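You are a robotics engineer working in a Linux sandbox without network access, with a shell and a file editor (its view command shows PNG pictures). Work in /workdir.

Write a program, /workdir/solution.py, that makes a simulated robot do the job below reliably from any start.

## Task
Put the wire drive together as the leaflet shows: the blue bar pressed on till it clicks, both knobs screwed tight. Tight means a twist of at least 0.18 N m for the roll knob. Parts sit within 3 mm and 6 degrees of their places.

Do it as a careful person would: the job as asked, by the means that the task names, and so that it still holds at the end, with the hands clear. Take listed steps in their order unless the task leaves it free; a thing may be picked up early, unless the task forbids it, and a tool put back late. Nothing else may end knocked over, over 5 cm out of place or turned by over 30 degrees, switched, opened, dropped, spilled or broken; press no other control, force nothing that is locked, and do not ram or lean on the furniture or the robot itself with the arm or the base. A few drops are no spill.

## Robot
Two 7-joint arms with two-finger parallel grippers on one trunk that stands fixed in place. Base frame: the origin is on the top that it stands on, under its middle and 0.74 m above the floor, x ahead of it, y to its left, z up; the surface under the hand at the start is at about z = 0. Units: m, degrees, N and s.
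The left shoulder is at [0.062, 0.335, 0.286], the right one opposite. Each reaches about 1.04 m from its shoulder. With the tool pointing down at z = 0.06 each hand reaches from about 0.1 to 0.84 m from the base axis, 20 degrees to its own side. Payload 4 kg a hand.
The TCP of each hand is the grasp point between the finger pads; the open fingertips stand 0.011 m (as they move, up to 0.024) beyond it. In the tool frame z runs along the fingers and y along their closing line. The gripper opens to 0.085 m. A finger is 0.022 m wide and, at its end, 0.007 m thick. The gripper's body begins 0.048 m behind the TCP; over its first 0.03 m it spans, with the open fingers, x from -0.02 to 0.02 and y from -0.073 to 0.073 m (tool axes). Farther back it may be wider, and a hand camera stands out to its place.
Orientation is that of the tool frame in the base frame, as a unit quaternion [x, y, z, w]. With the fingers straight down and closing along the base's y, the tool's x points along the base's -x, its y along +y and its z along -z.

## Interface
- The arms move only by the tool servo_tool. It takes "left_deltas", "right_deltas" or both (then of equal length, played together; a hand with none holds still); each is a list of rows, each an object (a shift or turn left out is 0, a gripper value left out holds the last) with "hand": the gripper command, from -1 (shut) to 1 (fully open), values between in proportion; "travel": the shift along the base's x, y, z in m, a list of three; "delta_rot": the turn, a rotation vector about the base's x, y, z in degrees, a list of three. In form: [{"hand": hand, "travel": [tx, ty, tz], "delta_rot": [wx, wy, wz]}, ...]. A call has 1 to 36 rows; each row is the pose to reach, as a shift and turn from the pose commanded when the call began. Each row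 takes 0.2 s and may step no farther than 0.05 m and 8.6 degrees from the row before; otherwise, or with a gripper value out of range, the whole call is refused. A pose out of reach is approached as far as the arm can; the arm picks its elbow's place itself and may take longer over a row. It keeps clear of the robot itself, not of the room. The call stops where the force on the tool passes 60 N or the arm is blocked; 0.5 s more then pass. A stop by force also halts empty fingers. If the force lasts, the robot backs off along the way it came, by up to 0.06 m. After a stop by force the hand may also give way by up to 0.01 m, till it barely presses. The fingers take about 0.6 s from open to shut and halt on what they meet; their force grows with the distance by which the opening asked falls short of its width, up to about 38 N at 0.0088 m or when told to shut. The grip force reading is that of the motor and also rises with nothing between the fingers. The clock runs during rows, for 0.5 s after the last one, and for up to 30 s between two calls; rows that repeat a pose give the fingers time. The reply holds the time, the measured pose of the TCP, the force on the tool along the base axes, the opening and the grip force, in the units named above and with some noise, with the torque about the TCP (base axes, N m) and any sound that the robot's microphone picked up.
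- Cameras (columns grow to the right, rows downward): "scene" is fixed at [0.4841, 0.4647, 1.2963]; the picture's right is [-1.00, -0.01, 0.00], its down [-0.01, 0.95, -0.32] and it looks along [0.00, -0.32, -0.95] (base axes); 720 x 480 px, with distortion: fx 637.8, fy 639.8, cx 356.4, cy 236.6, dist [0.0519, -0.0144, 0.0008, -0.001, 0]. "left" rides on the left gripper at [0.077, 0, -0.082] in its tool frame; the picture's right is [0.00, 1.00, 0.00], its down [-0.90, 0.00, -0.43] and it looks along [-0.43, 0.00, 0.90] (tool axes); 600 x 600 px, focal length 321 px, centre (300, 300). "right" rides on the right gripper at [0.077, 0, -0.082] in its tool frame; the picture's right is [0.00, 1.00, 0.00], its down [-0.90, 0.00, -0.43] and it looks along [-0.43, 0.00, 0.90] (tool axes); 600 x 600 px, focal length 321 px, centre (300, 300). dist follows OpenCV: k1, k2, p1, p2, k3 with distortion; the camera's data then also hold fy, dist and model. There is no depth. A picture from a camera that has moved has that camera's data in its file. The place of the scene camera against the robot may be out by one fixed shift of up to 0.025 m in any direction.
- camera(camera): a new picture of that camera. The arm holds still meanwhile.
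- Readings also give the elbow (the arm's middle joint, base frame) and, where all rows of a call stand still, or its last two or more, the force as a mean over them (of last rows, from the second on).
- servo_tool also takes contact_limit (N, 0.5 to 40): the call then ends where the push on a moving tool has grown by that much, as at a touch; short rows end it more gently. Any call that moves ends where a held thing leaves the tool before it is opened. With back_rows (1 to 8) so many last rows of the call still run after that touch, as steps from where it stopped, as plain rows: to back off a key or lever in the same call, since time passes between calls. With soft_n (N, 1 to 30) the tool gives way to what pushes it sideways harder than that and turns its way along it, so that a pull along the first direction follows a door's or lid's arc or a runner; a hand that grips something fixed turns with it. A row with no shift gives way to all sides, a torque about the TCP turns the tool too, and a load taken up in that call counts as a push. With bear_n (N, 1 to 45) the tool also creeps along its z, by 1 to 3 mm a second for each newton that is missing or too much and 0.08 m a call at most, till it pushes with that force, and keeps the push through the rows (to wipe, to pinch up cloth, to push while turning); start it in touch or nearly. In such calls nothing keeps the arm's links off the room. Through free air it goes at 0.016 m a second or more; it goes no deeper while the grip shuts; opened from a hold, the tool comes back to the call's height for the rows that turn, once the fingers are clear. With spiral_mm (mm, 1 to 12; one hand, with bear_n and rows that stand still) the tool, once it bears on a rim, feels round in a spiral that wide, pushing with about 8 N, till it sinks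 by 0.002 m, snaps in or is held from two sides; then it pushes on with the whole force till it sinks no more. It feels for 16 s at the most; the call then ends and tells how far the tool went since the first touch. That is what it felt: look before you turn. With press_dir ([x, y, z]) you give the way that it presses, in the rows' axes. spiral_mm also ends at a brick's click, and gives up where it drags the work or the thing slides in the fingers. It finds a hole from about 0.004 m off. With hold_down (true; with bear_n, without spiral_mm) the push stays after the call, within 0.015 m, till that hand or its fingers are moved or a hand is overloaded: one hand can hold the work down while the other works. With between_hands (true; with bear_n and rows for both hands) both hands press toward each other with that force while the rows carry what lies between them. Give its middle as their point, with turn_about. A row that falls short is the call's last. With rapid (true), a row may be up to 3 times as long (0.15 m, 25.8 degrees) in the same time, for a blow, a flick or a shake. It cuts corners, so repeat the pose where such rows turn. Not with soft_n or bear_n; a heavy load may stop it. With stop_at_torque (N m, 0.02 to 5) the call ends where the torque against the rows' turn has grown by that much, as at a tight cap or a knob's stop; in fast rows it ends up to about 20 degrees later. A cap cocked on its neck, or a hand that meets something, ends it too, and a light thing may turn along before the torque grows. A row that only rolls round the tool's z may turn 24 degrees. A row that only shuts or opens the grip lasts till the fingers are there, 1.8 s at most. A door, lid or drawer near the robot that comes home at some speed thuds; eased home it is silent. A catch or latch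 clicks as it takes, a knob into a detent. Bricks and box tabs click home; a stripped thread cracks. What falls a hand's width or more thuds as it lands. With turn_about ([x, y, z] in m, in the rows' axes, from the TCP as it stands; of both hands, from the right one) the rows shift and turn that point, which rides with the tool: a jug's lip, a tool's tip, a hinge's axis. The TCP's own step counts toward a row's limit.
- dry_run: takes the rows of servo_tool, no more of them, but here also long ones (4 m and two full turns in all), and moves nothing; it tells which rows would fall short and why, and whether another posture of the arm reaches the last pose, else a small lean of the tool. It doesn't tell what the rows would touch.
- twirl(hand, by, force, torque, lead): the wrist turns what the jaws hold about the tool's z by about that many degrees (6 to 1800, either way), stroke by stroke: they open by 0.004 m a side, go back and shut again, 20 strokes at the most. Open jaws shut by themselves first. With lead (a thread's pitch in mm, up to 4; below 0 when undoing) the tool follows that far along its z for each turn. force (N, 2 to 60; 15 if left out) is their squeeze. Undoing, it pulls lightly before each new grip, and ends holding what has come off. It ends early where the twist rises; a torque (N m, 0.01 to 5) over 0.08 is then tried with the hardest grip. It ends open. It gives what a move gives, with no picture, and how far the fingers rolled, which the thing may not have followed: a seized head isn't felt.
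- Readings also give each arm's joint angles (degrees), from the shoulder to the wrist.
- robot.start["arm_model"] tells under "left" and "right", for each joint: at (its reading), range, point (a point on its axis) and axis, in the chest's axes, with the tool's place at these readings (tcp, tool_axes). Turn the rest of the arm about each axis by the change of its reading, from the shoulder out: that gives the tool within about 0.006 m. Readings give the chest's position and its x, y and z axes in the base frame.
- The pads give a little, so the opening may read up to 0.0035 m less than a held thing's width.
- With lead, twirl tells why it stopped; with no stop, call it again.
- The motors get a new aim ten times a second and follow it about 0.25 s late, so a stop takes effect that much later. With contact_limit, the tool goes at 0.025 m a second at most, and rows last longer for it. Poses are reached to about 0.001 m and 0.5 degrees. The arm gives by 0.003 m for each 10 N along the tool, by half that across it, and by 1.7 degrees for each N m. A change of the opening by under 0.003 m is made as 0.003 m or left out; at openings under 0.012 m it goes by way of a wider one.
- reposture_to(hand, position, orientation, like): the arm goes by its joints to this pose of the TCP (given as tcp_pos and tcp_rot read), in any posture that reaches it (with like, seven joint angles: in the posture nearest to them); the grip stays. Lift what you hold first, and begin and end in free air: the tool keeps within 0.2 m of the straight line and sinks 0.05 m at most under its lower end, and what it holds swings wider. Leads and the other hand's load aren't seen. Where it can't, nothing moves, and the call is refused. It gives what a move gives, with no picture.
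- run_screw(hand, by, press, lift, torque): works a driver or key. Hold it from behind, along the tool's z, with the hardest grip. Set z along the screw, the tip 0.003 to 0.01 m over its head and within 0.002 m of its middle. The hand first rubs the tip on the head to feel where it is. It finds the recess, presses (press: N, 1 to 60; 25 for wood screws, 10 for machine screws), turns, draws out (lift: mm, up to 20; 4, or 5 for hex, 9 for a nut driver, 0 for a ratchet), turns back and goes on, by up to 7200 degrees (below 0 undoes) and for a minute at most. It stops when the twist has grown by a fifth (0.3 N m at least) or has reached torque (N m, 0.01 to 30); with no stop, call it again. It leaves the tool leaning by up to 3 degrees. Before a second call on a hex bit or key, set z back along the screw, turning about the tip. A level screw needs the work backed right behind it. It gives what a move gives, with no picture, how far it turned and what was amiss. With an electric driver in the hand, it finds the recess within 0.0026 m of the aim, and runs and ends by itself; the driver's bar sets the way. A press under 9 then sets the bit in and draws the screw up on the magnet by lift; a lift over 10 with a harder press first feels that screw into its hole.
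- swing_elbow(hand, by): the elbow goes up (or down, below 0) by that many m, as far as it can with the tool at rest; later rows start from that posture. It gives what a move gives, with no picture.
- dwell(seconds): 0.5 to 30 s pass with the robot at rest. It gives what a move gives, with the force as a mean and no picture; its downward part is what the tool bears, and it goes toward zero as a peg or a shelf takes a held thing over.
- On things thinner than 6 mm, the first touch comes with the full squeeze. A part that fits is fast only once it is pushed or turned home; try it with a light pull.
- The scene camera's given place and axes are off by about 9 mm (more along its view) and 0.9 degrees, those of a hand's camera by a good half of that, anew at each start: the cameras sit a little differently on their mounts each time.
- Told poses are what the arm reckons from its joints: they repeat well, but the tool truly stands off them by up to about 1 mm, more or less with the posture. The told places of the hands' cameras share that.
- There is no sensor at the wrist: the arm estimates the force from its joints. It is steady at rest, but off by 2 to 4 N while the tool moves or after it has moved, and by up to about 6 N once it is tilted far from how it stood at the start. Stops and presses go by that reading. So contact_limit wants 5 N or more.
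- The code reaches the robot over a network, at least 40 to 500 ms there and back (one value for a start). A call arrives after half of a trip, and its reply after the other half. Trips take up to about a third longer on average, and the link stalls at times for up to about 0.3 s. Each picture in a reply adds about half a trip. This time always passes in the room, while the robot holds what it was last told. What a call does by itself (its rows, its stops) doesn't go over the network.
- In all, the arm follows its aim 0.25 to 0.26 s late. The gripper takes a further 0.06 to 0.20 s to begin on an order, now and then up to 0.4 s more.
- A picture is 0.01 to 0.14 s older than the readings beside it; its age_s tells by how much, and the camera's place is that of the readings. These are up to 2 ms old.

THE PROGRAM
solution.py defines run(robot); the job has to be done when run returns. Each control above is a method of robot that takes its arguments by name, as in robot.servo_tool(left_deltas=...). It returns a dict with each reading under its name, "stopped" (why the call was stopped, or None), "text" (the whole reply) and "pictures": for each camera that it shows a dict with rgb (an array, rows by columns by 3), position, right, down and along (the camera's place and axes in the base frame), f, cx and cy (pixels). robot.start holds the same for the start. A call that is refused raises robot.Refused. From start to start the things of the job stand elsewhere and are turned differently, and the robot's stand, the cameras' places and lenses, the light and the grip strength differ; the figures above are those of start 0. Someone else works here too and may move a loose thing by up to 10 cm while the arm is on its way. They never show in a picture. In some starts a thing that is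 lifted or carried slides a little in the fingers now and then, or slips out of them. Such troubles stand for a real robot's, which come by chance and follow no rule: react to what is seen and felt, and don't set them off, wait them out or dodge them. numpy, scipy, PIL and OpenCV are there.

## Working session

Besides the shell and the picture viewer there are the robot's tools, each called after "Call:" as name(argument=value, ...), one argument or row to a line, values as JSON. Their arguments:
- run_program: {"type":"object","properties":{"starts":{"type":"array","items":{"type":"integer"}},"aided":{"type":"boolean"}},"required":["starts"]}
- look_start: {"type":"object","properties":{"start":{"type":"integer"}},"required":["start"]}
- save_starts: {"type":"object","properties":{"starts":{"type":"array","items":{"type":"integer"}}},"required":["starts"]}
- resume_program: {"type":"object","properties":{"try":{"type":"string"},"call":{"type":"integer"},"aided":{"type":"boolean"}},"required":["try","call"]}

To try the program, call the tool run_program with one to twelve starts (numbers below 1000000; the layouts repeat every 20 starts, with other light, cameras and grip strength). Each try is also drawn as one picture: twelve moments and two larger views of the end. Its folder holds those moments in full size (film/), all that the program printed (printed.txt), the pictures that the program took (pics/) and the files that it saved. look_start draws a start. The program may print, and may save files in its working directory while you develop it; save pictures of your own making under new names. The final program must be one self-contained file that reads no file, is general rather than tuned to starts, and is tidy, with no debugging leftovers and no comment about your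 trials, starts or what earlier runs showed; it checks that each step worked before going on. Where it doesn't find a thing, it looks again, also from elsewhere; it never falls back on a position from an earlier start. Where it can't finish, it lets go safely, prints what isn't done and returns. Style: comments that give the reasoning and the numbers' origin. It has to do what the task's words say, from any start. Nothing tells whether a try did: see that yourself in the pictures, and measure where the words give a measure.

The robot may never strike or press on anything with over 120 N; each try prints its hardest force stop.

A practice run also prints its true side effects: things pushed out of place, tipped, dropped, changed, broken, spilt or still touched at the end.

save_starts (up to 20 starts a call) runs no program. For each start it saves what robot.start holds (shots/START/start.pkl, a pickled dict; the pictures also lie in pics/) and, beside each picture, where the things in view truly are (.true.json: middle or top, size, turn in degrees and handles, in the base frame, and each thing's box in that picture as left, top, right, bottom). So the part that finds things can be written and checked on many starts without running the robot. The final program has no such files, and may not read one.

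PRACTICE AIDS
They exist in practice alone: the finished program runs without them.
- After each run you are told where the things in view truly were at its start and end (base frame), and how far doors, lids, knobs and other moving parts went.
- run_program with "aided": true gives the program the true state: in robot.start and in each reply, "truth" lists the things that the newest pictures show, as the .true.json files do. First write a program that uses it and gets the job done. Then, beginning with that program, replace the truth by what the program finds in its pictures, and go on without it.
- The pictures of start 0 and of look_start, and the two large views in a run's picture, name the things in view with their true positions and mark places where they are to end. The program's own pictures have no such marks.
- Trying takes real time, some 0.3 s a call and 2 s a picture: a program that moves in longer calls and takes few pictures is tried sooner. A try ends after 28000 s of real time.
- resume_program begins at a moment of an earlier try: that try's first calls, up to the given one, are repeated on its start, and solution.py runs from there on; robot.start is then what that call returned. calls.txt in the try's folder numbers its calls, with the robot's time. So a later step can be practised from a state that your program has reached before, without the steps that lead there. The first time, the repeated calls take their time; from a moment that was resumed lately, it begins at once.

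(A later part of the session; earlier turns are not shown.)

```bash
cd /workdir && cat src/b_vision.py
```

```text
# ---------------------------------------------------------------------------- pictures

class View:
    """A picture of a hand camera, with the pose and opening of that hand."""

    def __init__(self, picture, arm):
        self.rgb = picture['rgb'].astype(np.float32)
        self.focal = picture['f']
        self.centre = np.array([picture['cx'], picture['cy']]) - 0.5  # pixels count from their middles
        axes = np.array([picture['right'], picture['down'], picture['along']]).T
        self.told = shift(*np.array(picture['position']) * 1000)
        self.told[:3, :3] = Rotation.from_matrix(axes).as_matrix()
        self.arm, self.tool, self.opening = arm, arm.pose, arm.opening

    @property
    def pose(self):
        return self.told @ self.arm.mount

    @property
    def eye(self):
        return self.pose[:3, 3]

    def hand(self, margin):
        return placed(finger_solids(self.opening) + PALM[:3], self.tool, margin)

    def pixels(self, points):
        """Project points that are given in the camera's frame."""
        return points[..., :2] / np.maximum(points[..., 2:], 1) * self.focal + self.centre

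    def project(self, points):
        return self.pixels(apply(inv(self.pose), points))

    def rays(self, pixels):
        flat = (pixels - self.centre) / self.focal
        return unit(np.c_[flat, np.ones(len(flat))] @ self.pose[:3, :3].T)

    def on_level(self, pixels, z):
        """Where the pixels' rays come down to height z; very far off if they never do."""
        rays = self.rays(pixels)
        return self.eye + rays * ((z - self.eye[2]) / np.minimum(rays[:, 2], -1e-3))[:, None]

    def detail_at(self, point):
        return self.focal / norm(point - self.eye)

    def inside(self, pixels, border=0):
        return ((pixels > border) & (pixels < np.array(self.rgb.shape[1::-1]) - 1 - border)).all(-1)

    def sample(self, pixels, image=None):
        """The picture's values at a two-dimensional array of pixels."""
        return cv2.remap(self.rgb if image is None else image, pixels.astype(np.float32), None,
                         cv2.INTER_LINEAR, borderMode=cv2.BORDER_REPLICATE)

    def silhouette(self, solids):
        mask = np.zeros(self.rgb.shape[:2], np.uint8)
        for solid in solids:
            corners = np.round(self.project(solid.corners()) * 16).astype(np.int32)
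            cv2.fillConvexPoly(mask, cv2.convexHull(corners), 1, shift=4)
        return mask

    def expected_edges(self, shape, in_camera, others):
        """The shape's edge points that nothing hides, with their pixels and normals there."""
        points, along = shape.edges(inv(in_camera)[:3, 3])
        pixels = self.pixels(apply(in_camera, points))
        tangents = unit(self.pixels(apply(in_camera, points + 0.1 * along)) - pixels)
        shown = self.inside(pixels, 8)
        shown &= ~hidden_by(others + self.hand(1.0), apply(self.pose @ in_camera, points), self.eye)
        return points[shown], pixels[shown], (tangents[:, ::-1] * [-1, 1])[shown]

    def find_edges(self, pixels, normals, reach):
        """Offset and strength of the best step in colour within `reach` pixels along each normal."""
        offsets = np.arange(-reach - 2, reach + 2.01, 0.25)
        lines = pixels[:, None] + offsets[:, None] * normals[:, None]
        beside = (normals[:, ::-1] * [-1, 1])[:, None]
        profiles = sum(self.sample(lines + side * beside) for side in (-1, 0, 1)) / 3
        profiles = cv2.GaussianBlur(profiles, (9, 1), 2.0)
        steps = norm(profiles[:, 10:-6] - profiles[:, 6:-10], axis=2)
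        offsets = offsets[8:-8]
        before, here, after = steps[:, :-2], steps[:, 1:-1], steps[:, 2:]
        peaks = np.where((here >= before) & (here > after), here, 0)
        rows = np.arange(len(pixels))
        best = (peaks * np.exp(-(offsets[1:-1] / reach) ** 2)).argmax(1)
        bend = np.minimum((before - 2 * here + after)[rows, best], -1e-6)
        between = np.clip(0.5 * (before - after)[rows, best] / bend, -0.5, 0.5)
        return offsets[1:-1][best] + 0.25 * between, peaks[rows, best]


# ---------------------------------------------------------------------------- fitting shapes

FAINT_EDGE, CLEAR_EDGE = 4.0, 14.0  # grey levels per pixel; the grain stays under the first
Match = namedtuple('Match', 'view points pixels normals weights')


def match_edges(view, shape, in_camera, others, reach):
    points, pixels, normals = view.expected_edges(shape, in_camera, others)
    if len(points) < 8:
        return Match(view, points, pixels, normals, np.zeros(len(points)))
    offsets, strengths = view.find_edges(pixels, normals, reach)
    weights = np.clip((strengths - FAINT_EDGE) / (CLEAR_EDGE - FAINT_EDGE), 0, 1)
    return Match(view, points, pixels + offsets[:, None] * normals, normals, weights)


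def misses(match, in_camera):
    """By how many pixels the shape's edges miss those in the picture."""
    pixels = match.view.pixels(apply(in_camera, match.points))
    return ((pixels - match.pixels) * match.normals).sum(1)


def support(match, in_camera):
    """The share of the expected edge points that the picture bears out."""
    good = (np.abs(misses(match, in_camera)) < 1.0) & (match.weights > 0)
    return good.sum() / max(len(good), 20)


def adjust(matches, in_camera, spread, start=None):
    """The values for which in_camera(values, view) explains the matches best.

    `spread` tells how far each value may be expected to be from zero. Neighbouring edge
    points err together, so each counts as good to a pixel only; stray ones fade out.
    """
    def residuals(values):
        miss = np.concatenate([misses(m, in_camera(values, m.view)) * m.weights for m in matches])
        return np.r_[np.sign(miss) * 0.6 * np.sqrt(np.log1p((miss / 0.6) ** 2)), values / spread]

    start = np.zeros(len(spread)) if start is None else start
    return least_squares(residuals, start, x_scale=np.minimum(spread, 1.0), max_nfev=20).x


def fit_pose(views, shape, pose, spread, others=(), axes=None, start=None):
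    """Refine a pose by small shifts and turns along `axes`; returns it with its support."""
    axes = np.eye(4) if axes is None else axes
    pivot = shift(*pose[:3, 3]) @ shift(*-axes[:3, 3]) @ axes
    spread = np.maximum(spread, 1e-3)

    def in_camera(values, view):
        return inv(view.pose) @ pivot @ nudge(values) @ inv(pivot) @ pose

    values = np.zeros(6) if start is None else start
    for reach in (3.5, 2.5, 1.75):
        matches = [match_edges(view, shape, in_camera(values, view), list(others), reach)
                   for view in views]
        values = adjust(matches, in_camera, spread, values)
    borne_out = np.mean([support(match, in_camera(values, match.view)) for match in matches])
    return views[0].pose @ in_camera(values, views[0]), borne_out


def edge_scores(view, shape, poses, others):
    """For each of many nearby poses, how many of its edge points lie on steps in the picture."""
    middle = poses[len(poses) // 2]
    points, _, normals = view.expected_edges(shape, inv(view.pose) @ middle, others)
    if not len(points):
        return np.zeros(len(poses))
    in_camera = inv(view.pose) @ np.array(poses)
    pixels = view.pixels(np.einsum('nij,pj->npi', in_camera[:, :3, :3], points) + in_camera[:, None, :3, 3])
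    soft = cv2.GaussianBlur(view.rgb, (0, 0), 1.0)
    steps = norm(view.sample(pixels + normals, soft) - view.sample(pixels - normals, soft), axis=2)
    return np.tanh(steps / (2 * CLEAR_EDGE)).sum(1)


def best_pose(views, shape, poses, others=()):
    """The one of many nearby poses whose edges lie best on those in the pictures."""
    return poses[np.argmax(sum(edge_scores(view, shape, poses, list(others)) for view in views))]


# ---------------------------------------------------------------------------- finding things

def find_leaflet(views):
    """The leaflet's pose and a length that surely covers it, or None.

    Its print is the only rich pattern over the table, so features matched between pictures
    of one camera lie mostly on one leaning plane.
    """
    sift, features, points = cv2.SIFT_create(contrastThreshold=0.02), [], [np.zeros((0, 3))]
    for view in views:
        spots, looks = sift.detectAndCompute(view.rgb.mean(2).astype(np.uint8), None)
        if len(spots) > 10:
            features.append((view, view.rays(np.array([spot.pt for spot in spots])), looks))
    for (one, rays_one, looks_one), (two, rays_two, looks_two) in itertools.combinations(features, 2):
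        if one.arm is not two.arm:
            continue
        pairs = np.array([(a.queryIdx, a.trainIdx)
                          for a, b in cv2.BFMatcher().knnMatch(looks_one, looks_two, k=2)
                          if a.distance < 0.8 * b.distance], int).reshape(-1, 2)
        first, second, baseline = rays_one[pairs[:, 0]], rays_two[pairs[:, 1]], two.eye - one.eye
        across = np.cross(first, second)
        depth = (np.cross(baseline, second) * across).sum(1) / ((across ** 2).sum(1) + 1e-9)
        meet = (np.abs(unit(across) @ baseline) < 4) & (norm(across, axis=1) > 0.1)
        points.append((one.eye + depth[:, None] * first)[meet & (depth > 100) & (depth < 900)])
    points = np.vstack(points)
    points = points[(points[:, 2] > 20) & (points[:, 2] < 275)]
    if len(points) < 30:
        return None
    planes = []
    for yaw in range(360):
        local = apply(turn(z=-yaw), points)
        foot = local[:, 1] - local[:, 2] * np.tan(np.radians(LEAFLET_LEAN))
        near = np.abs(foot - foot[:, None]) < 7
        on_plane = near[near.sum(1).argmax()]
        planes.append((on_plane.sum(), yaw, np.median(foot[on_plane]), local[on_plane, 0]))
    count, yaw, foot, along = max(planes, key=lambda plane: plane[0])
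    first, last = np.percentile(along, [3, 97])  # stray matches lie on the plane too
    if count < 30 or not 0.6 < (last - first) / LEAFLET_LENGTH < 1.05:
        return None
    # The print's features lie about 10 mm left of the board's middle.
    return turn(z=yaw) @ shift((first + last) / 2 + 10, foot), 2 * LEAFLET_LENGTH - (last - first)


def trace_leaflet(views, rough):
    """The leaflet's pose from the board's edges, starting up to 40 mm off along it."""
    poses = [rough @ shift(x, y) @ turn(z=yaw) for yaw in (-1, -0.5, 0, 0.5, 1)
             for x in range(-40, 41, 2) for y in range(-12, 13, 2)]
    return best_pose(views, BOARD, poses)


def find_housing(views, leaflet):
    """Likely poses of the housing, best first: a light plate with four dark collars and a dark motor."""
    cell = 3.0
    xs, ys = np.meshgrid(np.arange(0, 900, cell), np.arange(-550, 550, cell))
    level = np.stack([xs, ys, np.full_like(xs, 60)], -1)
    maps = []
    for view in views:
        pixels = view.project(level)
        blocked = hidden_by(leaflet + view.hand(0), level.reshape(-1, 3), view.eye)
        # Glints on the steel are clipped so that they do not outweigh the dark marks.
        grey = np.minimum(view.sample(pixels, cv2.GaussianBlur(view.rgb.mean(2), (0, 0), 0.8)), 150)
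        maps.append((grey, view.inside(pixels) & ~blocked.reshape(xs.shape)))
    ticks = np.arange(-36, 37) * cell
    patch = np.stack([*np.meshgrid(ticks, ticks), np.zeros((len(ticks),) * 2)], -1).reshape(-1, 3)
    yaws, scores = range(0, 360, 10), []
    for yaw in yaws:
        local = apply(turn(z=-yaw), patch)
        motor = block(20, 38, -1, 1, -25, -81).distance(local) < 0
        collars = np.min([collar.distance(local + 60 * UP) for collar in COLLARS], axis=0) < -0.5
        used = motor | (block(120, 82, -1, 1, 0, 1).distance(local) < 0)
        light = ~(motor | collars)
        pattern = unit((light - light[used].mean()) * used).reshape(len(ticks), -1)
        window, total = used.reshape(pattern.shape).astype(np.float32), 0
        for grey, seen in maps:
            sums = cv2.filter2D(grey, -1, window)
            scatter = cv2.filter2D(grey * grey, -1, window) - sums * sums / used.sum()
            likeness = cv2.filter2D(grey, -1, pattern) / np.sqrt(np.abs(scatter) + 100 * used.sum())
            # Uncalibrated cameras disagree by up to 10 mm.
            total = total + cv2.blur(cv2.dilate(np.maximum(likeness * seen, 0) ** 4, None), (5, 5))
        scores.append(total)
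    scores, poses = np.array(scores), []
    for _ in range(3):
        index, row, column = np.unravel_index(scores.argmax(), scores.shape)
        poses.append(shift(xs[row, column], ys[row, column]) @ turn(z=yaws[index]))
        scores[:, np.hypot(xs - xs[row, column], ys - ys[row, column]) < 60] = 0
    return poses


def housing_in(view, guess):
    """The housing's pose as one close picture shows it, starting up to 20 mm and 8 degrees off."""
    steps = np.arange(-20, 21, 2.0)
    pose = best_pose([view], HOUSING, [shift(x, y) @ guess @ turn(z=yaw) for yaw in range(-8, 9, 2)
                                     for x in steps for y in steps])
    return fit_pose([view], HOUSING, pose, (5, 5, 8, 0, 0, 3))


def calibrate(views, sightings):
    """The camera's true seat on the hand and the housing's pose, from several sightings.

    The housing stands on the table, at z = 0. The camera's told place is off by some
    millimetres and half a degree.
    """
    def in_camera(values, view):
        return inv(view.told @ nudge(values)) @ shift(*values[6:8]) @ rough @ turn(z=values[8])

    rough = shift(*sightings[0][:2, 3]) @ turn(z=yaw_of(sightings[0]))
    spread, values = np.array([8, 8, 8, 1, 1, 1, 20, 20, 5.0]), None
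    seen = [inv(view.pose) @ pose for view, pose in zip(views, sightings)]
    for reach in (2.0, 2.5, 1.75):
        matches = [match_edges(view, HOUSING, pose, [], reach) for view, pose in zip(views, seen)]
        values = adjust(matches, in_camera, spread, values)
        seen = [in_camera(values, view) for view in views]
    supports = [support(match, pose) for match, pose in zip(matches, seen)]
    return nudge(values), shift(*values[6:8]) @ rough @ turn(z=values[8]), supports


class Tints:
    """A picture's colours against the table's, which takes out the light's cast and shadows.

    In logarithms of colour ratios the grey and black parts are 0.2 bluer than the beige
    table, brass is 0.5 or more less blue, and the red and blue parts stand out further still.
    """

    def __init__(self, view, fixtures):
        rows, columns = view.rgb.shape[:2]
        coarse = np.stack(np.meshgrid(np.arange(0.5, columns, 2), np.arange(0.5, rows, 2)), -1)
        ground = view.on_level(coarse.reshape(-1, 2), 0)
        free = (norm(ground, axis=1) < 1100) & ~hidden_by(fixtures + view.hand(2.5), ground, view.eye)
        self.free = np.kron(free.reshape(coarse.shape[:2]), np.ones((2, 2))) > 0
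        red, green, blue = np.log(cv2.GaussianBlur(view.rgb, (0, 0), 0.7) + 8).transpose(2, 0, 1)
        channels = [(red + green + blue) / 3, red - green, blue - (red + green) / 2]
        # Floor and walls are bluer than the table, so its tint is found in the yellower pixels.
        usual = np.percentile(channels[2][self.free], 25) if self.free.any() else 0
        plain = (self.free & (np.abs(channels[2] - usual) < 0.09)).astype(np.float32)
        weight = cv2.blur(plain, (121, 121)) + 1e-3
        self.light, self.red, self.blue = (
            channel - (cv2.blur(channel * plain, (121, 121))
                       + 1e-3 * (channel * plain).sum() / max(plain.sum(), 1)) / weight
            for channel in channels)
        self.table = self.free & (np.abs(self.blue) < 0.09) & (np.abs(self.red) < 0.15) & (self.light > -1)

    def of(self, kind):
        """The pixels that may belong to such a part."""
        grey = (self.blue > 0.09) & (self.blue < 0.5) & (self.red < 0.3)
        brass = (self.blue < -0.25) & (self.red < 0.45)
        glint = (self.light > 0.2) & ~self.table
        return self.free & {GUIDE: self.red > 0.45, BAR: self.blue > 0.55, DRIVE: brass | glint,
                            KNOB: (grey & (self.light < -0.3)) | (self.light < -1),
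                            PRESSURE: grey | glint}[kind]


def best_silhouette(view, kind, rest, centre, votes):
    """Of the poses near a pixel that rest in one way, the one whose silhouette gathers most votes."""
    middle = view.on_level(centre[None], rest[2, 3])[0]
    half = int(view.detail_at(middle) * (2.2 * norm(kind.corners, axis=1).max() + 4))
    corner = np.maximum(np.round(centre).astype(int) - half, 0)
    window = np.s_[corner[1]:int(centre[1]) + half, corner[0]:int(centre[0]) + half]
    period = 1 if kind.is_round and abs(rest[2, 2]) > 0.9 else 180
    best = (0, None)
    for yaw in range(0, period, 4 if kind is BAR else 10):
        pose = shift(*middle[:2]) @ turn(z=yaw) @ rest
        stamp = view.silhouette(placed(kind.solids, pose))[window]
        left, top, width, height = cv2.boundingRect(stamp)
        if width:
            stamp = stamp[top:top + height, left:left + width].astype(np.float32)
            _, gain, _, at = cv2.minMaxLoc(cv2.matchTemplate(votes[window], stamp, cv2.TM_CCORR))
            if gain > best[0]:
                moved = view.on_level((centre + at - (left, top))[None], rest[2, 3])[0]
                best = (gain, shift(*(moved - middle)) @ pose)
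    return best


def squared_up(view, kind, pose):
    """The pose, a drive roll's being turned to fit its square hole.

    Seen from straight above, all level edges in that hole run along its sides.
    """
    if kind is not DRIVE or abs(pose[2, 2]) < 0.7:
        return pose
    xs, ys = np.meshgrid(*[np.arange(-13, 13.1, 0.5)] * 2)
    top = view.sample(view.project(apply(pose, np.stack([xs, ys, np.full_like(xs, kind.height / 2)], -1))))
    slopes = cv2.Sobel(top, -1, 1, 0, ksize=5) + 1j * cv2.Sobel(top, -1, 0, 1, ksize=5)
    slopes = slopes[np.hypot(xs, ys) < 12]
    return pose @ turn(z=np.angle((np.abs(slopes) * np.exp(4j * np.angle(slopes))).sum(), deg=True) / 4)


def in_sight(view, part, others):
    """The share of a part that lies inside the picture with nothing before it."""
    points = apply(part.pose, part.kind.corners)
    return np.mean(view.inside(view.project(points), 4) & ~hidden_by(others + view.hand(1), points, view.eye))


def bush_shown(view, tints, pose):
    """How much less red a guide is where this pose has its bush than at its other end."""
    bush = BUSH * [np.sign(apply(inv(pose), view.eye)[0]), 1, 1]
    ring = 2 * circle(8)[:, ::-1]
    here, there = view.sample(view.project(apply(pose, np.array([bush + ring, bush * [1, 1, -1] + ring]))), tints.red)
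    return np.mean(there - here)


def resting_part(view, tints, kind, centre, votes, others):
    """A part as it lies on the table: upright, unless the picture clearly shows otherwise."""
    detail = view.detail_at(view.on_level(centre[None], kind.height / 2)[0])
    options = [best_silhouette(view, kind, rest, centre, votes)
               for rest in (kind.rests if detail > 0.6 else kind.rests[:1])]
    most, fits = max(gain for gain, _ in options), [(-np.inf, None)]
    for gain, pose in options:
        if gain > 0.8 * most:
            pose, borne_out = fit_pose([view], kind, squared_up(view, kind, pose), (2, 2, 0, 0, 0, 6), others)
            part = Part(kind, pose)
            shown = in_sight(view, part, others)
            part.trust = borne_out * min(detail, 1.5) * shown ** 2
            part.dbg = (borne_out, detail, shown)
            if borne_out > 0.55 and shown > (0.4 if part.is_upright() else 0.7):
                bush = bush_shown(view, tints, pose) if kind is GUIDE else 0
                fits.append((borne_out + gain / most + 0.1 * part.is_upright() + 0.5 * bush, part))
    return max(fits, key=lambda fit: fit[0])[1]


def spot_parts(view, tints, fixtures):
    """The loose parts that a picture shows on the table; of two readings of one, the better."""
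    readings = []
    for kind in KINDS:
        mask = cv2.morphologyEx(tints.of(kind).astype(np.uint8), cv2.MORPH_OPEN, np.ones((2, 2)))
        for contour in cv2.findContours(mask, cv2.RETR_EXTERNAL, cv2.CHAIN_APPROX_NONE)[0]:
            blob = cv2.drawContours(np.zeros_like(mask), [contour], 0, 1, cv2.FILLED) > 0
            for _ in range(2):  # two of a kind may touch
                part = part_in_blob(view, tints, kind, blob, fixtures)
                if part is None:
                    break
                blob &= view.silhouette(part.solids(1.5)) == 0
                readings.append(part)
    parts = []
    for part in sorted(readings, key=lambda part: -part.trust):
        if not any(part.overlaps(other) for other in parts):
            parts.append(part)
    return parts


def part_in_blob(view, tints, kind, blob, others):
    """The part whose silhouette fills a blob and has table round it, or None."""
    if blob.sum() < 25:
        return None
    centre = np.argwhere(blob).mean(0)[::-1]
    detail = view.detail_at(view.on_level(centre[None], kind.height / 2)[0])
    footprint = np.prod(np.ptp(kind.corners, axis=0)[:2]) * detail ** 2
    if detail < 0.4 or not 0.25 * footprint < blob.sum() < 6 * footprint:
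        return None
    against = tints.table & ~blob
    part = resting_part(view, tints, kind, centre, blob.astype(np.float32) - against, others)
    if part is None:
        return None
    body = (view.silhouette(part.solids()) > 0) & tints.free
    ring = (view.silhouette(part.solids(9)) > view.silhouette(part.solids(3))) & tints.free
    if (body & blob).sum() <= 0.4 * body.sum() or (ring & against).sum() <= 0.6 * ring.sum():
        return None
    darker = np.median(tints.light[body & blob]) - np.median(tints.light[ring & against])
    if kind is KNOB and darker > -0.3 or kind is PRESSURE and darker < -0.55:
        return None
    return part
```

```bash
cd /workdir && cat src/c_arm.py src/d_plan.py
```

```text
# ---------------------------------------------------------------------------- the arms

UPPER_ARM, FOREARM, WRIST_TO_TCP = 421.0, 314.0, 309.5  # from the robot's arm model
MOST_ROLL = 150  # the last joint turns 175 either way; the elbow's own swing takes up the rest


def pose_of(stance):
    """The tool's pose for a stance: its position, its lean about x and y, and its yaw."""
    return shift(*stance[:3]) @ turn(*stance[3:5]) @ turn(z=stance[5]) @ DOWN


def stance_of(pose, near_yaw=0.0):
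    lean = unit(np.cross(-UP, pose[:3, 2])) * angle_between(-UP, pose[:3, 2])
    yaw = yaw_of(turn(*-lean) @ pose @ DOWN)
    return np.r_[pose[:3, 3], lean[:2], yaw + 360 * round((near_yaw - yaw) / 360)]


def between(stances, step, swing=7.0):
    """Poses along straight legs through the stances, no more than a step and a swing apart."""
    poses = []
    for start, end in zip(stances, stances[1:]):
        way = end - start
        count = int(np.ceil(max(norm(way[:3]) / step, norm(way[3:]) / swing)))
        poses += [pose_of(start + way * (done + 1) / count) for done in range(count)]
    return poses


class Arm:
    def __init__(self, robot, side):
        self.robot, self.side = robot, side
        self.outward = 1 if side == 'left' else -1
        self.shoulder = np.array([60.0, 335.0 * self.outward, 286.0])
        self.mount = np.eye(4)  # from the camera's told place to its true one
        self.sounds = []
        self.read(robot.start)

    def read(self, reply):
        self.reply = reply
        self.pose = shift(*np.array(reply[f'{self.side}_tcp_pos']) * 1000)
        self.pose[:3, :3] = Rotation.from_quat(reply[f'{self.side}_tcp_rot']).as_matrix()
        self.opening = reply[f'{self.side}_grip_width'] * 1000
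        self.twist = reply[f'{self.side}_torque'][2]
        self.sounds += [line for line in reply.get('text', '').split('\n') if line.startswith('heard')]

    def look(self):
        return View(self.robot.camera(camera=self.side)['pictures'][self.side], self)

    def to_wrist(self, pose):
        return pose[:3, 3] - WRIST_TO_TCP * pose[:3, 2] - self.shoulder

    def heading(self, pose):
        way = self.to_wrist(pose)
        return np.degrees(np.arctan2(way[1], way[0]))

    def roll_at(self, pose):
        """The wrist's roll with the elbow up, 0 with the camera away from the shoulder.

        It is infinite where the arm would be nearly stretched or folded, or its wrist nearly
        straight or at the end of its bend.
        """
        way = self.to_wrist(pose)
        reach, way = norm(way), unit(way)
        if not 290 < reach < 722:
            return np.inf
        along = (UPPER_ARM ** 2 - FOREARM ** 2 + reach ** 2) / (2 * reach)
        forearm = (reach - along) * way - np.sqrt(UPPER_ARM ** 2 - along ** 2) * unit(UP - way[2] * way)
        if not 14 < angle_between(forearm, pose[:3, 2]) < 112:
            return np.inf
        return np.degrees(np.arctan2(forearm @ pose[:3, 1], forearm @ pose[:3, 0]))

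    def reaches(self, *poses):
        return all(abs(self.roll_at(pose)) < MOST_ROLL for pose in poses)

    def stance(self, pose=None):
        """The stance of a pose, or the present one, its yaw counting whole turns as the wrist does."""
        if pose is None:
            pose, roll = self.pose, -self.outward * self.reply[f'{self.side}_joint angles'][6]
        else:
            roll = self.roll_at(pose)
        return stance_of(pose, self.heading(pose) + 180 + np.clip(roll, -180, 180))

    def rows(self, poses):
        rows, before = [], np.zeros(3)
        for pose in poses:
            # Past half a turn the rotation vector has to grow on, not flip over.
            short = turn_of(pose @ inv(self.pose))
            before = min(short, short - 360 * unit(short), key=lambda way: norm(way - before))
            rows.append({'travel': ((pose - self.pose)[:3, 3] / 1000).tolist(), 'delta_rot': before.tolist()})
        return {f'{self.side}_deltas': rows}

    def can_follow(self, stances):
        """Ask the robot, which also knows its elbow's place and its own body."""
        poses = between(stances, 400, 80)
        return not poses or 'every row is in reach' in self.robot.dry_run(**self.rows(poses))['text']

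    def follow(self, stances, step, **options):
        """Move through the stances; tells whether the last one was reached.

        The arm ignores an error under 1 mm after a long step but not after a short one, so the
        last step is 3 mm long, and it is repeated for the arm to settle.
        """
        way = stances[-1] - stances[-2]
        if step > 3 and norm(way[:3]) > 6:
            stances = [*stances[:-1], stances[-1] - way * 3 / norm(way[:3]), stances[-1]]
        poses = between(stances, step)
        for first in range(0, len(poses), 34):
            some = poses[first:first + 34]
            self.read(self.robot.servo_tool(**self.rows(some + some[-1:] * 2), **options))
            if self.reply['stopped'] or apart(self.pose, some[-1]) > 5:
                return False
        return True

    def move(self, *poses, step=30.0, **options):
        """Move straight through poses that differ by less than half a turn."""
        stances = [self.stance()]
        for pose in poses:
            stances.append(stance_of(pose, stances[-1][5]))
        return self.follow(stances, step, **options)

    def grip(self, opening):
        if abs(opening - self.opening) > 1.5:
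            row = {'hand': float(np.clip(2 * opening / FULLY_OPEN - 1, -1, 1))}
            self.read(self.robot.servo_tool(**{f'{self.side}_deltas': [row, row]}))

    def bear(self, force, **options):
        """Push straight down with a force, standing still for 1.6 s or as long as a spiral takes."""
        rows = self.rows([self.pose] * 8)
        self.read(self.robot.servo_tool(**rows, bear_n=force, press_dir=[0, 0, -1], **options))

    def twirl(self, **options):
        self.read(self.robot.twirl(hand=self.side, **options))


# ---------------------------------------------------------------------------- the table

class Bench:
    """What stands on the table, as far as it has been seen."""

    def __init__(self, housing, leaflet, length):
        self.fitted, self.loose = [], []
        self.place(housing, leaflet, length)

    def place(self, housing, leaflet, length):
        self.housing, self.leaflet = housing, leaflet
        self.board = leaflet_solids(leaflet, length)
        self.fixed_points = np.vstack([solid.skin(10) for solid in self.board + STAND]
                                      + [solid.skin(4) for solid in placed(HOUSING.solids, housing)])

    def fixtures(self):
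        return (self.board + STAND + placed(HOUSING.solids, self.housing, 3)
                + [solid for part in self.fitted for solid in part.solids(2)])

    def obstacles(self, but=None):
        """Points on everything that the hand must not touch."""
        return np.vstack([self.fixed_points] + [apply(part.pose, part.kind.skin)
                                                for part in self.fitted + self.loose if part is not but])

    def update(self, view):
        """Take in the loose parts that a picture shows, and return them."""
        tints = Tints(view, self.fixtures())
        seen = spot_parts(view, tints, self.fixtures())
        for old in list(self.loose):
            twin = next((new for new in seen if new.overlaps(old)), None)
            if twin is None:
                body = view.silhouette(old.solids(-1)) > 0
                if body.sum() > 20 and tints.table[body].mean() > 0.7:
                    self.loose.remove(old)
            elif twin.trust > 0.7 * old.trust:
                self.loose.remove(old)
            else:
                seen.remove(twin)
        self.loose += seen
        return seen

    def free_spots(self):
        """Places with room for a part and the fingers.

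        They lie between things that stand on the table, so they are surely on it too.
        """
        standing = [(0, 0), (60, 335), (60, -335), self.housing[:2, 3], self.leaflet[:2, 3]]
        outline = cv2.convexHull(np.float32(standing))
        obstacles = self.obstacles()
        obstacles = obstacles[obstacles[:, 2] < 100, :2]
        return [(x, y) for x in range(0, 900, 25) for y in range(-500, 500, 25)
                if cv2.pointPolygonTest(outline, (x, y), True) > 20
                and norm(obstacles - (x, y), axis=1).min() > 60]


# ---------------------------------------------------------------------------- planning

STAND_OFF = 70.0   # the last look at a part is taken from so far back
PICK_GAP = 10.0    # the fingers come down so much wider than the part
RELEASE_GAP = 5.0  # and let go of it on the housing by so much
LOOSE_HEIGHT = 31.0  # the tallest part; one may stand anywhere, unseen

# The tool's pose on a part, the part's width there, and the tool's pose that then seats the
# part: None if the grasp is only good for moving it on the table.
Grasp = namedtuple('Grasp', 'tool width home')
# A part in the fingers, with its pose in the tool's frame and the support for that pose.
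Load = namedtuple('Load', 'kind pose width support')


@functools.lru_cache(maxsize=64)
def hand_solids(width, gap):
    """The hand as it opens by a gap round a width. The palm, known less well, counts as 4 mm larger."""
    solids = finger_solids(width + gap, fingertip(width)) + placed(PALM, np.eye(4), 4)
    return solids, np.vstack([solid.corners() for solid in solids])


def clearance(tool, width, gap, obstacles, load=None, floor=0.0):
    """The least distance from the hand and its load to the obstacles and the floor."""
    solids, corners = hand_solids(width, gap)
    if load:
        solids = solids + placed(load.kind.solids, load.pose)
        corners = np.vstack([corners, apply(load.pose, load.kind.corners)])
    local = apply(inv(tool), obstacles)
    local = local[((local > corners.min(0) - 20) & (local < corners.max(0) + 20)).all(1)]
    return min([20, apply(tool, corners)[:, 2].min() - floor]
               + [solid.distance(local).min() for solid in solids if len(local)])


def lean_of(tool):
    return angle_between(tool[:3, 2], -UP)


def closing_along(line):
    """The yaw that lays y along a level line."""
    return turn(z=np.degrees(np.arctan2(-line[0], line[1])))


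def landing(load):
    """The tool's pose that puts its load down at the origin, as nearly upright as it can, or None.

    The pads must be level, the hand clear of the table, and the tool may lean by 60 degrees.
    """
    tools = load.kind.lyings @ inv(load.pose)
    corners = hand_solids(load.width, PICK_GAP)[1]
    tools = [tool for tool in tools[(tools[:, 2, 2] < -0.49) & (np.abs(tools[:, 2, 1]) < 0.1)]
             if apply(tool, corners)[:, 2].min() > 1]
    return min(tools, key=lambda tool: load.kind.quarter_turns(tool @ load.pose), default=None)


class Planner:
    """Chooses grasps, viewpoints and routes for one arm."""

    def __init__(self, arm, bench):
        self.arm, self.bench = arm, bench
        self.failed = []  # tool poses that did not work out; others are tried first

    def effort(self, tool):
        """Lower for an upright tool with its wrist in mid-range, and near its present yaw."""
        swing = abs(self.arm.stance(tool)[5] - self.arm.stance()[5])
        failures = sum(apart(tool, old) < 15 and norm(turn_of(inv(old) @ tool)) < 25 for old in self.failed)
        return 3 * lean_of(tool) + max(abs(self.arm.roll_at(tool)) - 90, 0) + 0.3 * swing + 150 * failures

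    def holds(self, kind, seat):
        """Grasps, given in a part's frame, in which the hand can seat it; each with a cost."""
        obstacles, found = self.bench.obstacles(), []
        for (line, width), offset in itertools.product(kind.pinches, kind.offsets):
            hold = closing_along(line) @ shift(offset, 0, kind.tips + fingertip(width)) @ DOWN
            tool = seat @ hold
            if line[2] == 0 and self.arm.reaches(tool, shift(z=80) @ tool):
                room = clearance(tool, width, RELEASE_GAP, obstacles)
                if room > 1.2:
                    cost = 60 * max(2.8 - room, 0) + 2 * abs(offset)
                    found.append((cost + max(abs(self.arm.roll_at(tool)) - 90, 0), Grasp(hold, width, tool)))
        return found

    def best(self, options, part):
        """The cheapest of (cost, grasp) options that has room; tight ones come last."""
        obstacles = self.bench.obstacles(but=part)
        options = [(cost + self.effort(grasp.tool), grasp) for cost, grasp in options
                   if self.arm.reaches(grasp.tool, grasp.tool @ shift(z=-STAND_OFF))]
        rooms, tight = {}, []
        for _, grasp in sorted(options, key=lambda option: option[0]):
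            key = grasp.tool.round(2).tobytes()
            if key not in rooms:
                # The fingertips come near the table on purpose, so it counts as lower.
                rooms[key] = min(clearance(grasp.tool @ shift(z=-back), grasp.width, PICK_GAP,
                                           obstacles, floor=-2) for back in (0, STAND_OFF))
                if rooms[key] > 4:
                    yield grasp
                elif rooms[key] > 1:
                    tight.append(grasp)
        yield from tight

    def direct_grasps(self, part, holds):
        turns = [turn(z=yaw) for yaw in range(0, 360, part.kind.period or 10)]
        return self.best([(cost, hold._replace(tool=part.pose @ same @ hold.tool))
                          for cost, hold in holds for same in turns], part)

    def free_grasps(self, part, righting):
        """Grasps with level pads and a leaning tool, for giving a part a quarter turn or just moving it."""
        kind, options = part.kind, []
        turns_left = kind.quarter_turns(part.pose) - righting
        pitches = np.outer((35, 40, 45, 50, 55) if righting else (0, 15, 30, 45, 55), (-1, 1)).flat
        offsets = (0, -22, 22, -35, 35) if kind is BAR else (0, -5, 5, -8, 8, -11, 11)
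        for (line, width), pitch, offset in itertools.product(kind.pinches, set(pitches), offsets):
            closing = part.pose[:3, :3] @ line
            if abs(closing[2]) > 0.09:
                continue
            axes = closing_along(closing) @ turn(y=pitch) @ DOWN
            # The pads' square ends are centred on this point; their corners stay off the table.
            point = apply(part.pose, kind.waist * (UP - line[2] * line)) + offset * np.cross(closing, UP)
            point[2] = max(point[2], 3 + PAD_HALF_WIDTH * (abs(axes[2, 0]) + abs(axes[2, 2])))
            tool = shift(*point) @ axes @ shift(z=PAD_HALF_WIDTH - fingertip(width))
            load = Load(kind, inv(tool) @ part.pose, width, 0)
            after = landing(load)
            if after is not None and kind.quarter_turns(after @ load.pose) <= turns_left:
                options.append((4 * lean_of(after) + 3 * abs(offset), Grasp(tool, width, None)))
        return self.best(options, part)

    def onward_grasps(self, part, holds):
        """Grasps that take a part to its seat or, if it is not upright, a quarter turn nearer to that."""
        return self.direct_grasps(part, holds) if part.is_upright() else self.free_grasps(part, True)

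    def resting_place(self, load, holds):
        """The tool's pose that sets the load down on a free spot, as nearly upright as it can.

        With `holds`, the part must then lie so that the next grasp can take it onward.
        """
        obstacles, down = self.bench.obstacles(), landing(load)
        spots = sorted(self.bench.free_spots(),
                       key=lambda spot: abs(norm(spot - self.arm.shoulder[:2]) - 520)
                       + 0.3 * norm(spot - self.arm.pose[:2, 3]))
        for spot in spots[:40] if down is not None else ():
            tools = [shift(*spot) @ turn(z=yaw) @ down for yaw in range(0, 360, 20)]
            tools = [tool for tool in tools if self.arm.reaches(tool, tool @ shift(z=-STAND_OFF))]
            for tool in sorted(tools, key=self.effort):
                if clearance(tool, load.width, PICK_GAP, obstacles, load, floor=-8) > 7 and (
                        not holds or next(self.onward_grasps(Part(load.kind, tool @ load.pose), holds), None)):
                    return tool
        return None

    def grasp(self, part, holds):
        """The best way to take a part onward, or else to a better place on the table."""
        for grasp in itertools.chain(itertools.islice(self.onward_grasps(part, holds), 6),
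                                     itertools.islice(self.free_grasps(part, False), 6)):
            load = Load(part.kind, inv(grasp.tool) @ part.pose, grasp.width, 0)
            if grasp.home is not None or self.resting_place(load, holds) is not None:
                return grasp
        return None

    def sees(self, tool, part):
        """Whether the camera has a fair view of a part; of the guide, that must include its bush."""
        eye = apply(tool, CAMERA)
        if part.kind is GUIDE and abs(unit(apply(inv(part.pose), eye))[0]) < 0.3:
            return False
        return hidden_by(self.bench.fixtures(), apply(part.pose, part.kind.corners), eye).mean() < 0.2

    def vantages(self, point, distance, leans=(0, 20, 40)):
        """Poses from which the open hand points at a point and its camera sees it, best first."""
        outward = unit(np.cross(point - self.arm.shoulder, UP))
        tools = [shift(*point) @ turn(*lean * outward) @ turn(z=yaw) @ DOWN @ shift(z=-distance)
                 for lean in leans for yaw in range(0, 360, 30)]
        obstacles = self.bench.obstacles()
        return [tool for tool in sorted(filter(self.arm.reaches, tools), key=self.effort)
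                if clearance(tool, FULLY_OPEN, 0, obstacles, floor=LOOSE_HEIGHT) > 15
                and not hidden_by(self.bench.board + STAND, point[None], apply(tool, CAMERA))[0]]

    def routes(self, goal, load):
        """Clear ways to the goal, the lowest first: up, across, and down.

        Where the camera would swing into the leaflet, the way bends out in front of it, or the
        turning is done before or after.
        """
        start, end = self.arm.stance(), self.arm.stance(goal)
        obstacles = self.bench.obstacles()
        rooms = {}

        def is_clear(stances, room, floor):
            for pose in between(stances, 25, 12):
                key = (pose.round(1).tobytes(), floor)
                if key not in rooms:
                    rooms[key] = clearance(pose, self.arm.opening, 0, obstacles, load, floor)
                if rooms[key] < room or self.arm.roll_at(pose) == np.inf:
                    return False
            return True

        if norm(end[:2] - start[:2]) < 15 and is_clear([start, end], 5, 0):
            yield [start, end]
        lowest = min(start[2], end[2])
        for height in np.arange(lowest, max(lowest, 300) + 1, 15):
            first, last = (np.r_[at[:2], max(at[2], height), at[3:]] for at in (start, end))
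            if not is_clear([last + 1e-3, last], 10, LOOSE_HEIGHT) or not is_clear([last, end], 2, 0):
                continue
            for bend, shares in itertools.product((0, 80, 160), ((0.5, 0.5), (0, 1), (1, 1), (0, 0))):
                middle = (first + last)[:5] / 2 - bend * np.r_[self.bench.leaflet[:3, 1], 0, 0]
                across = [first, *(np.r_[middle, start[5] + share * (end - start)[5]] for share in shares), last]
                if is_clear(across, 10, LOOSE_HEIGHT):
                    yield [start, *across, end]
```

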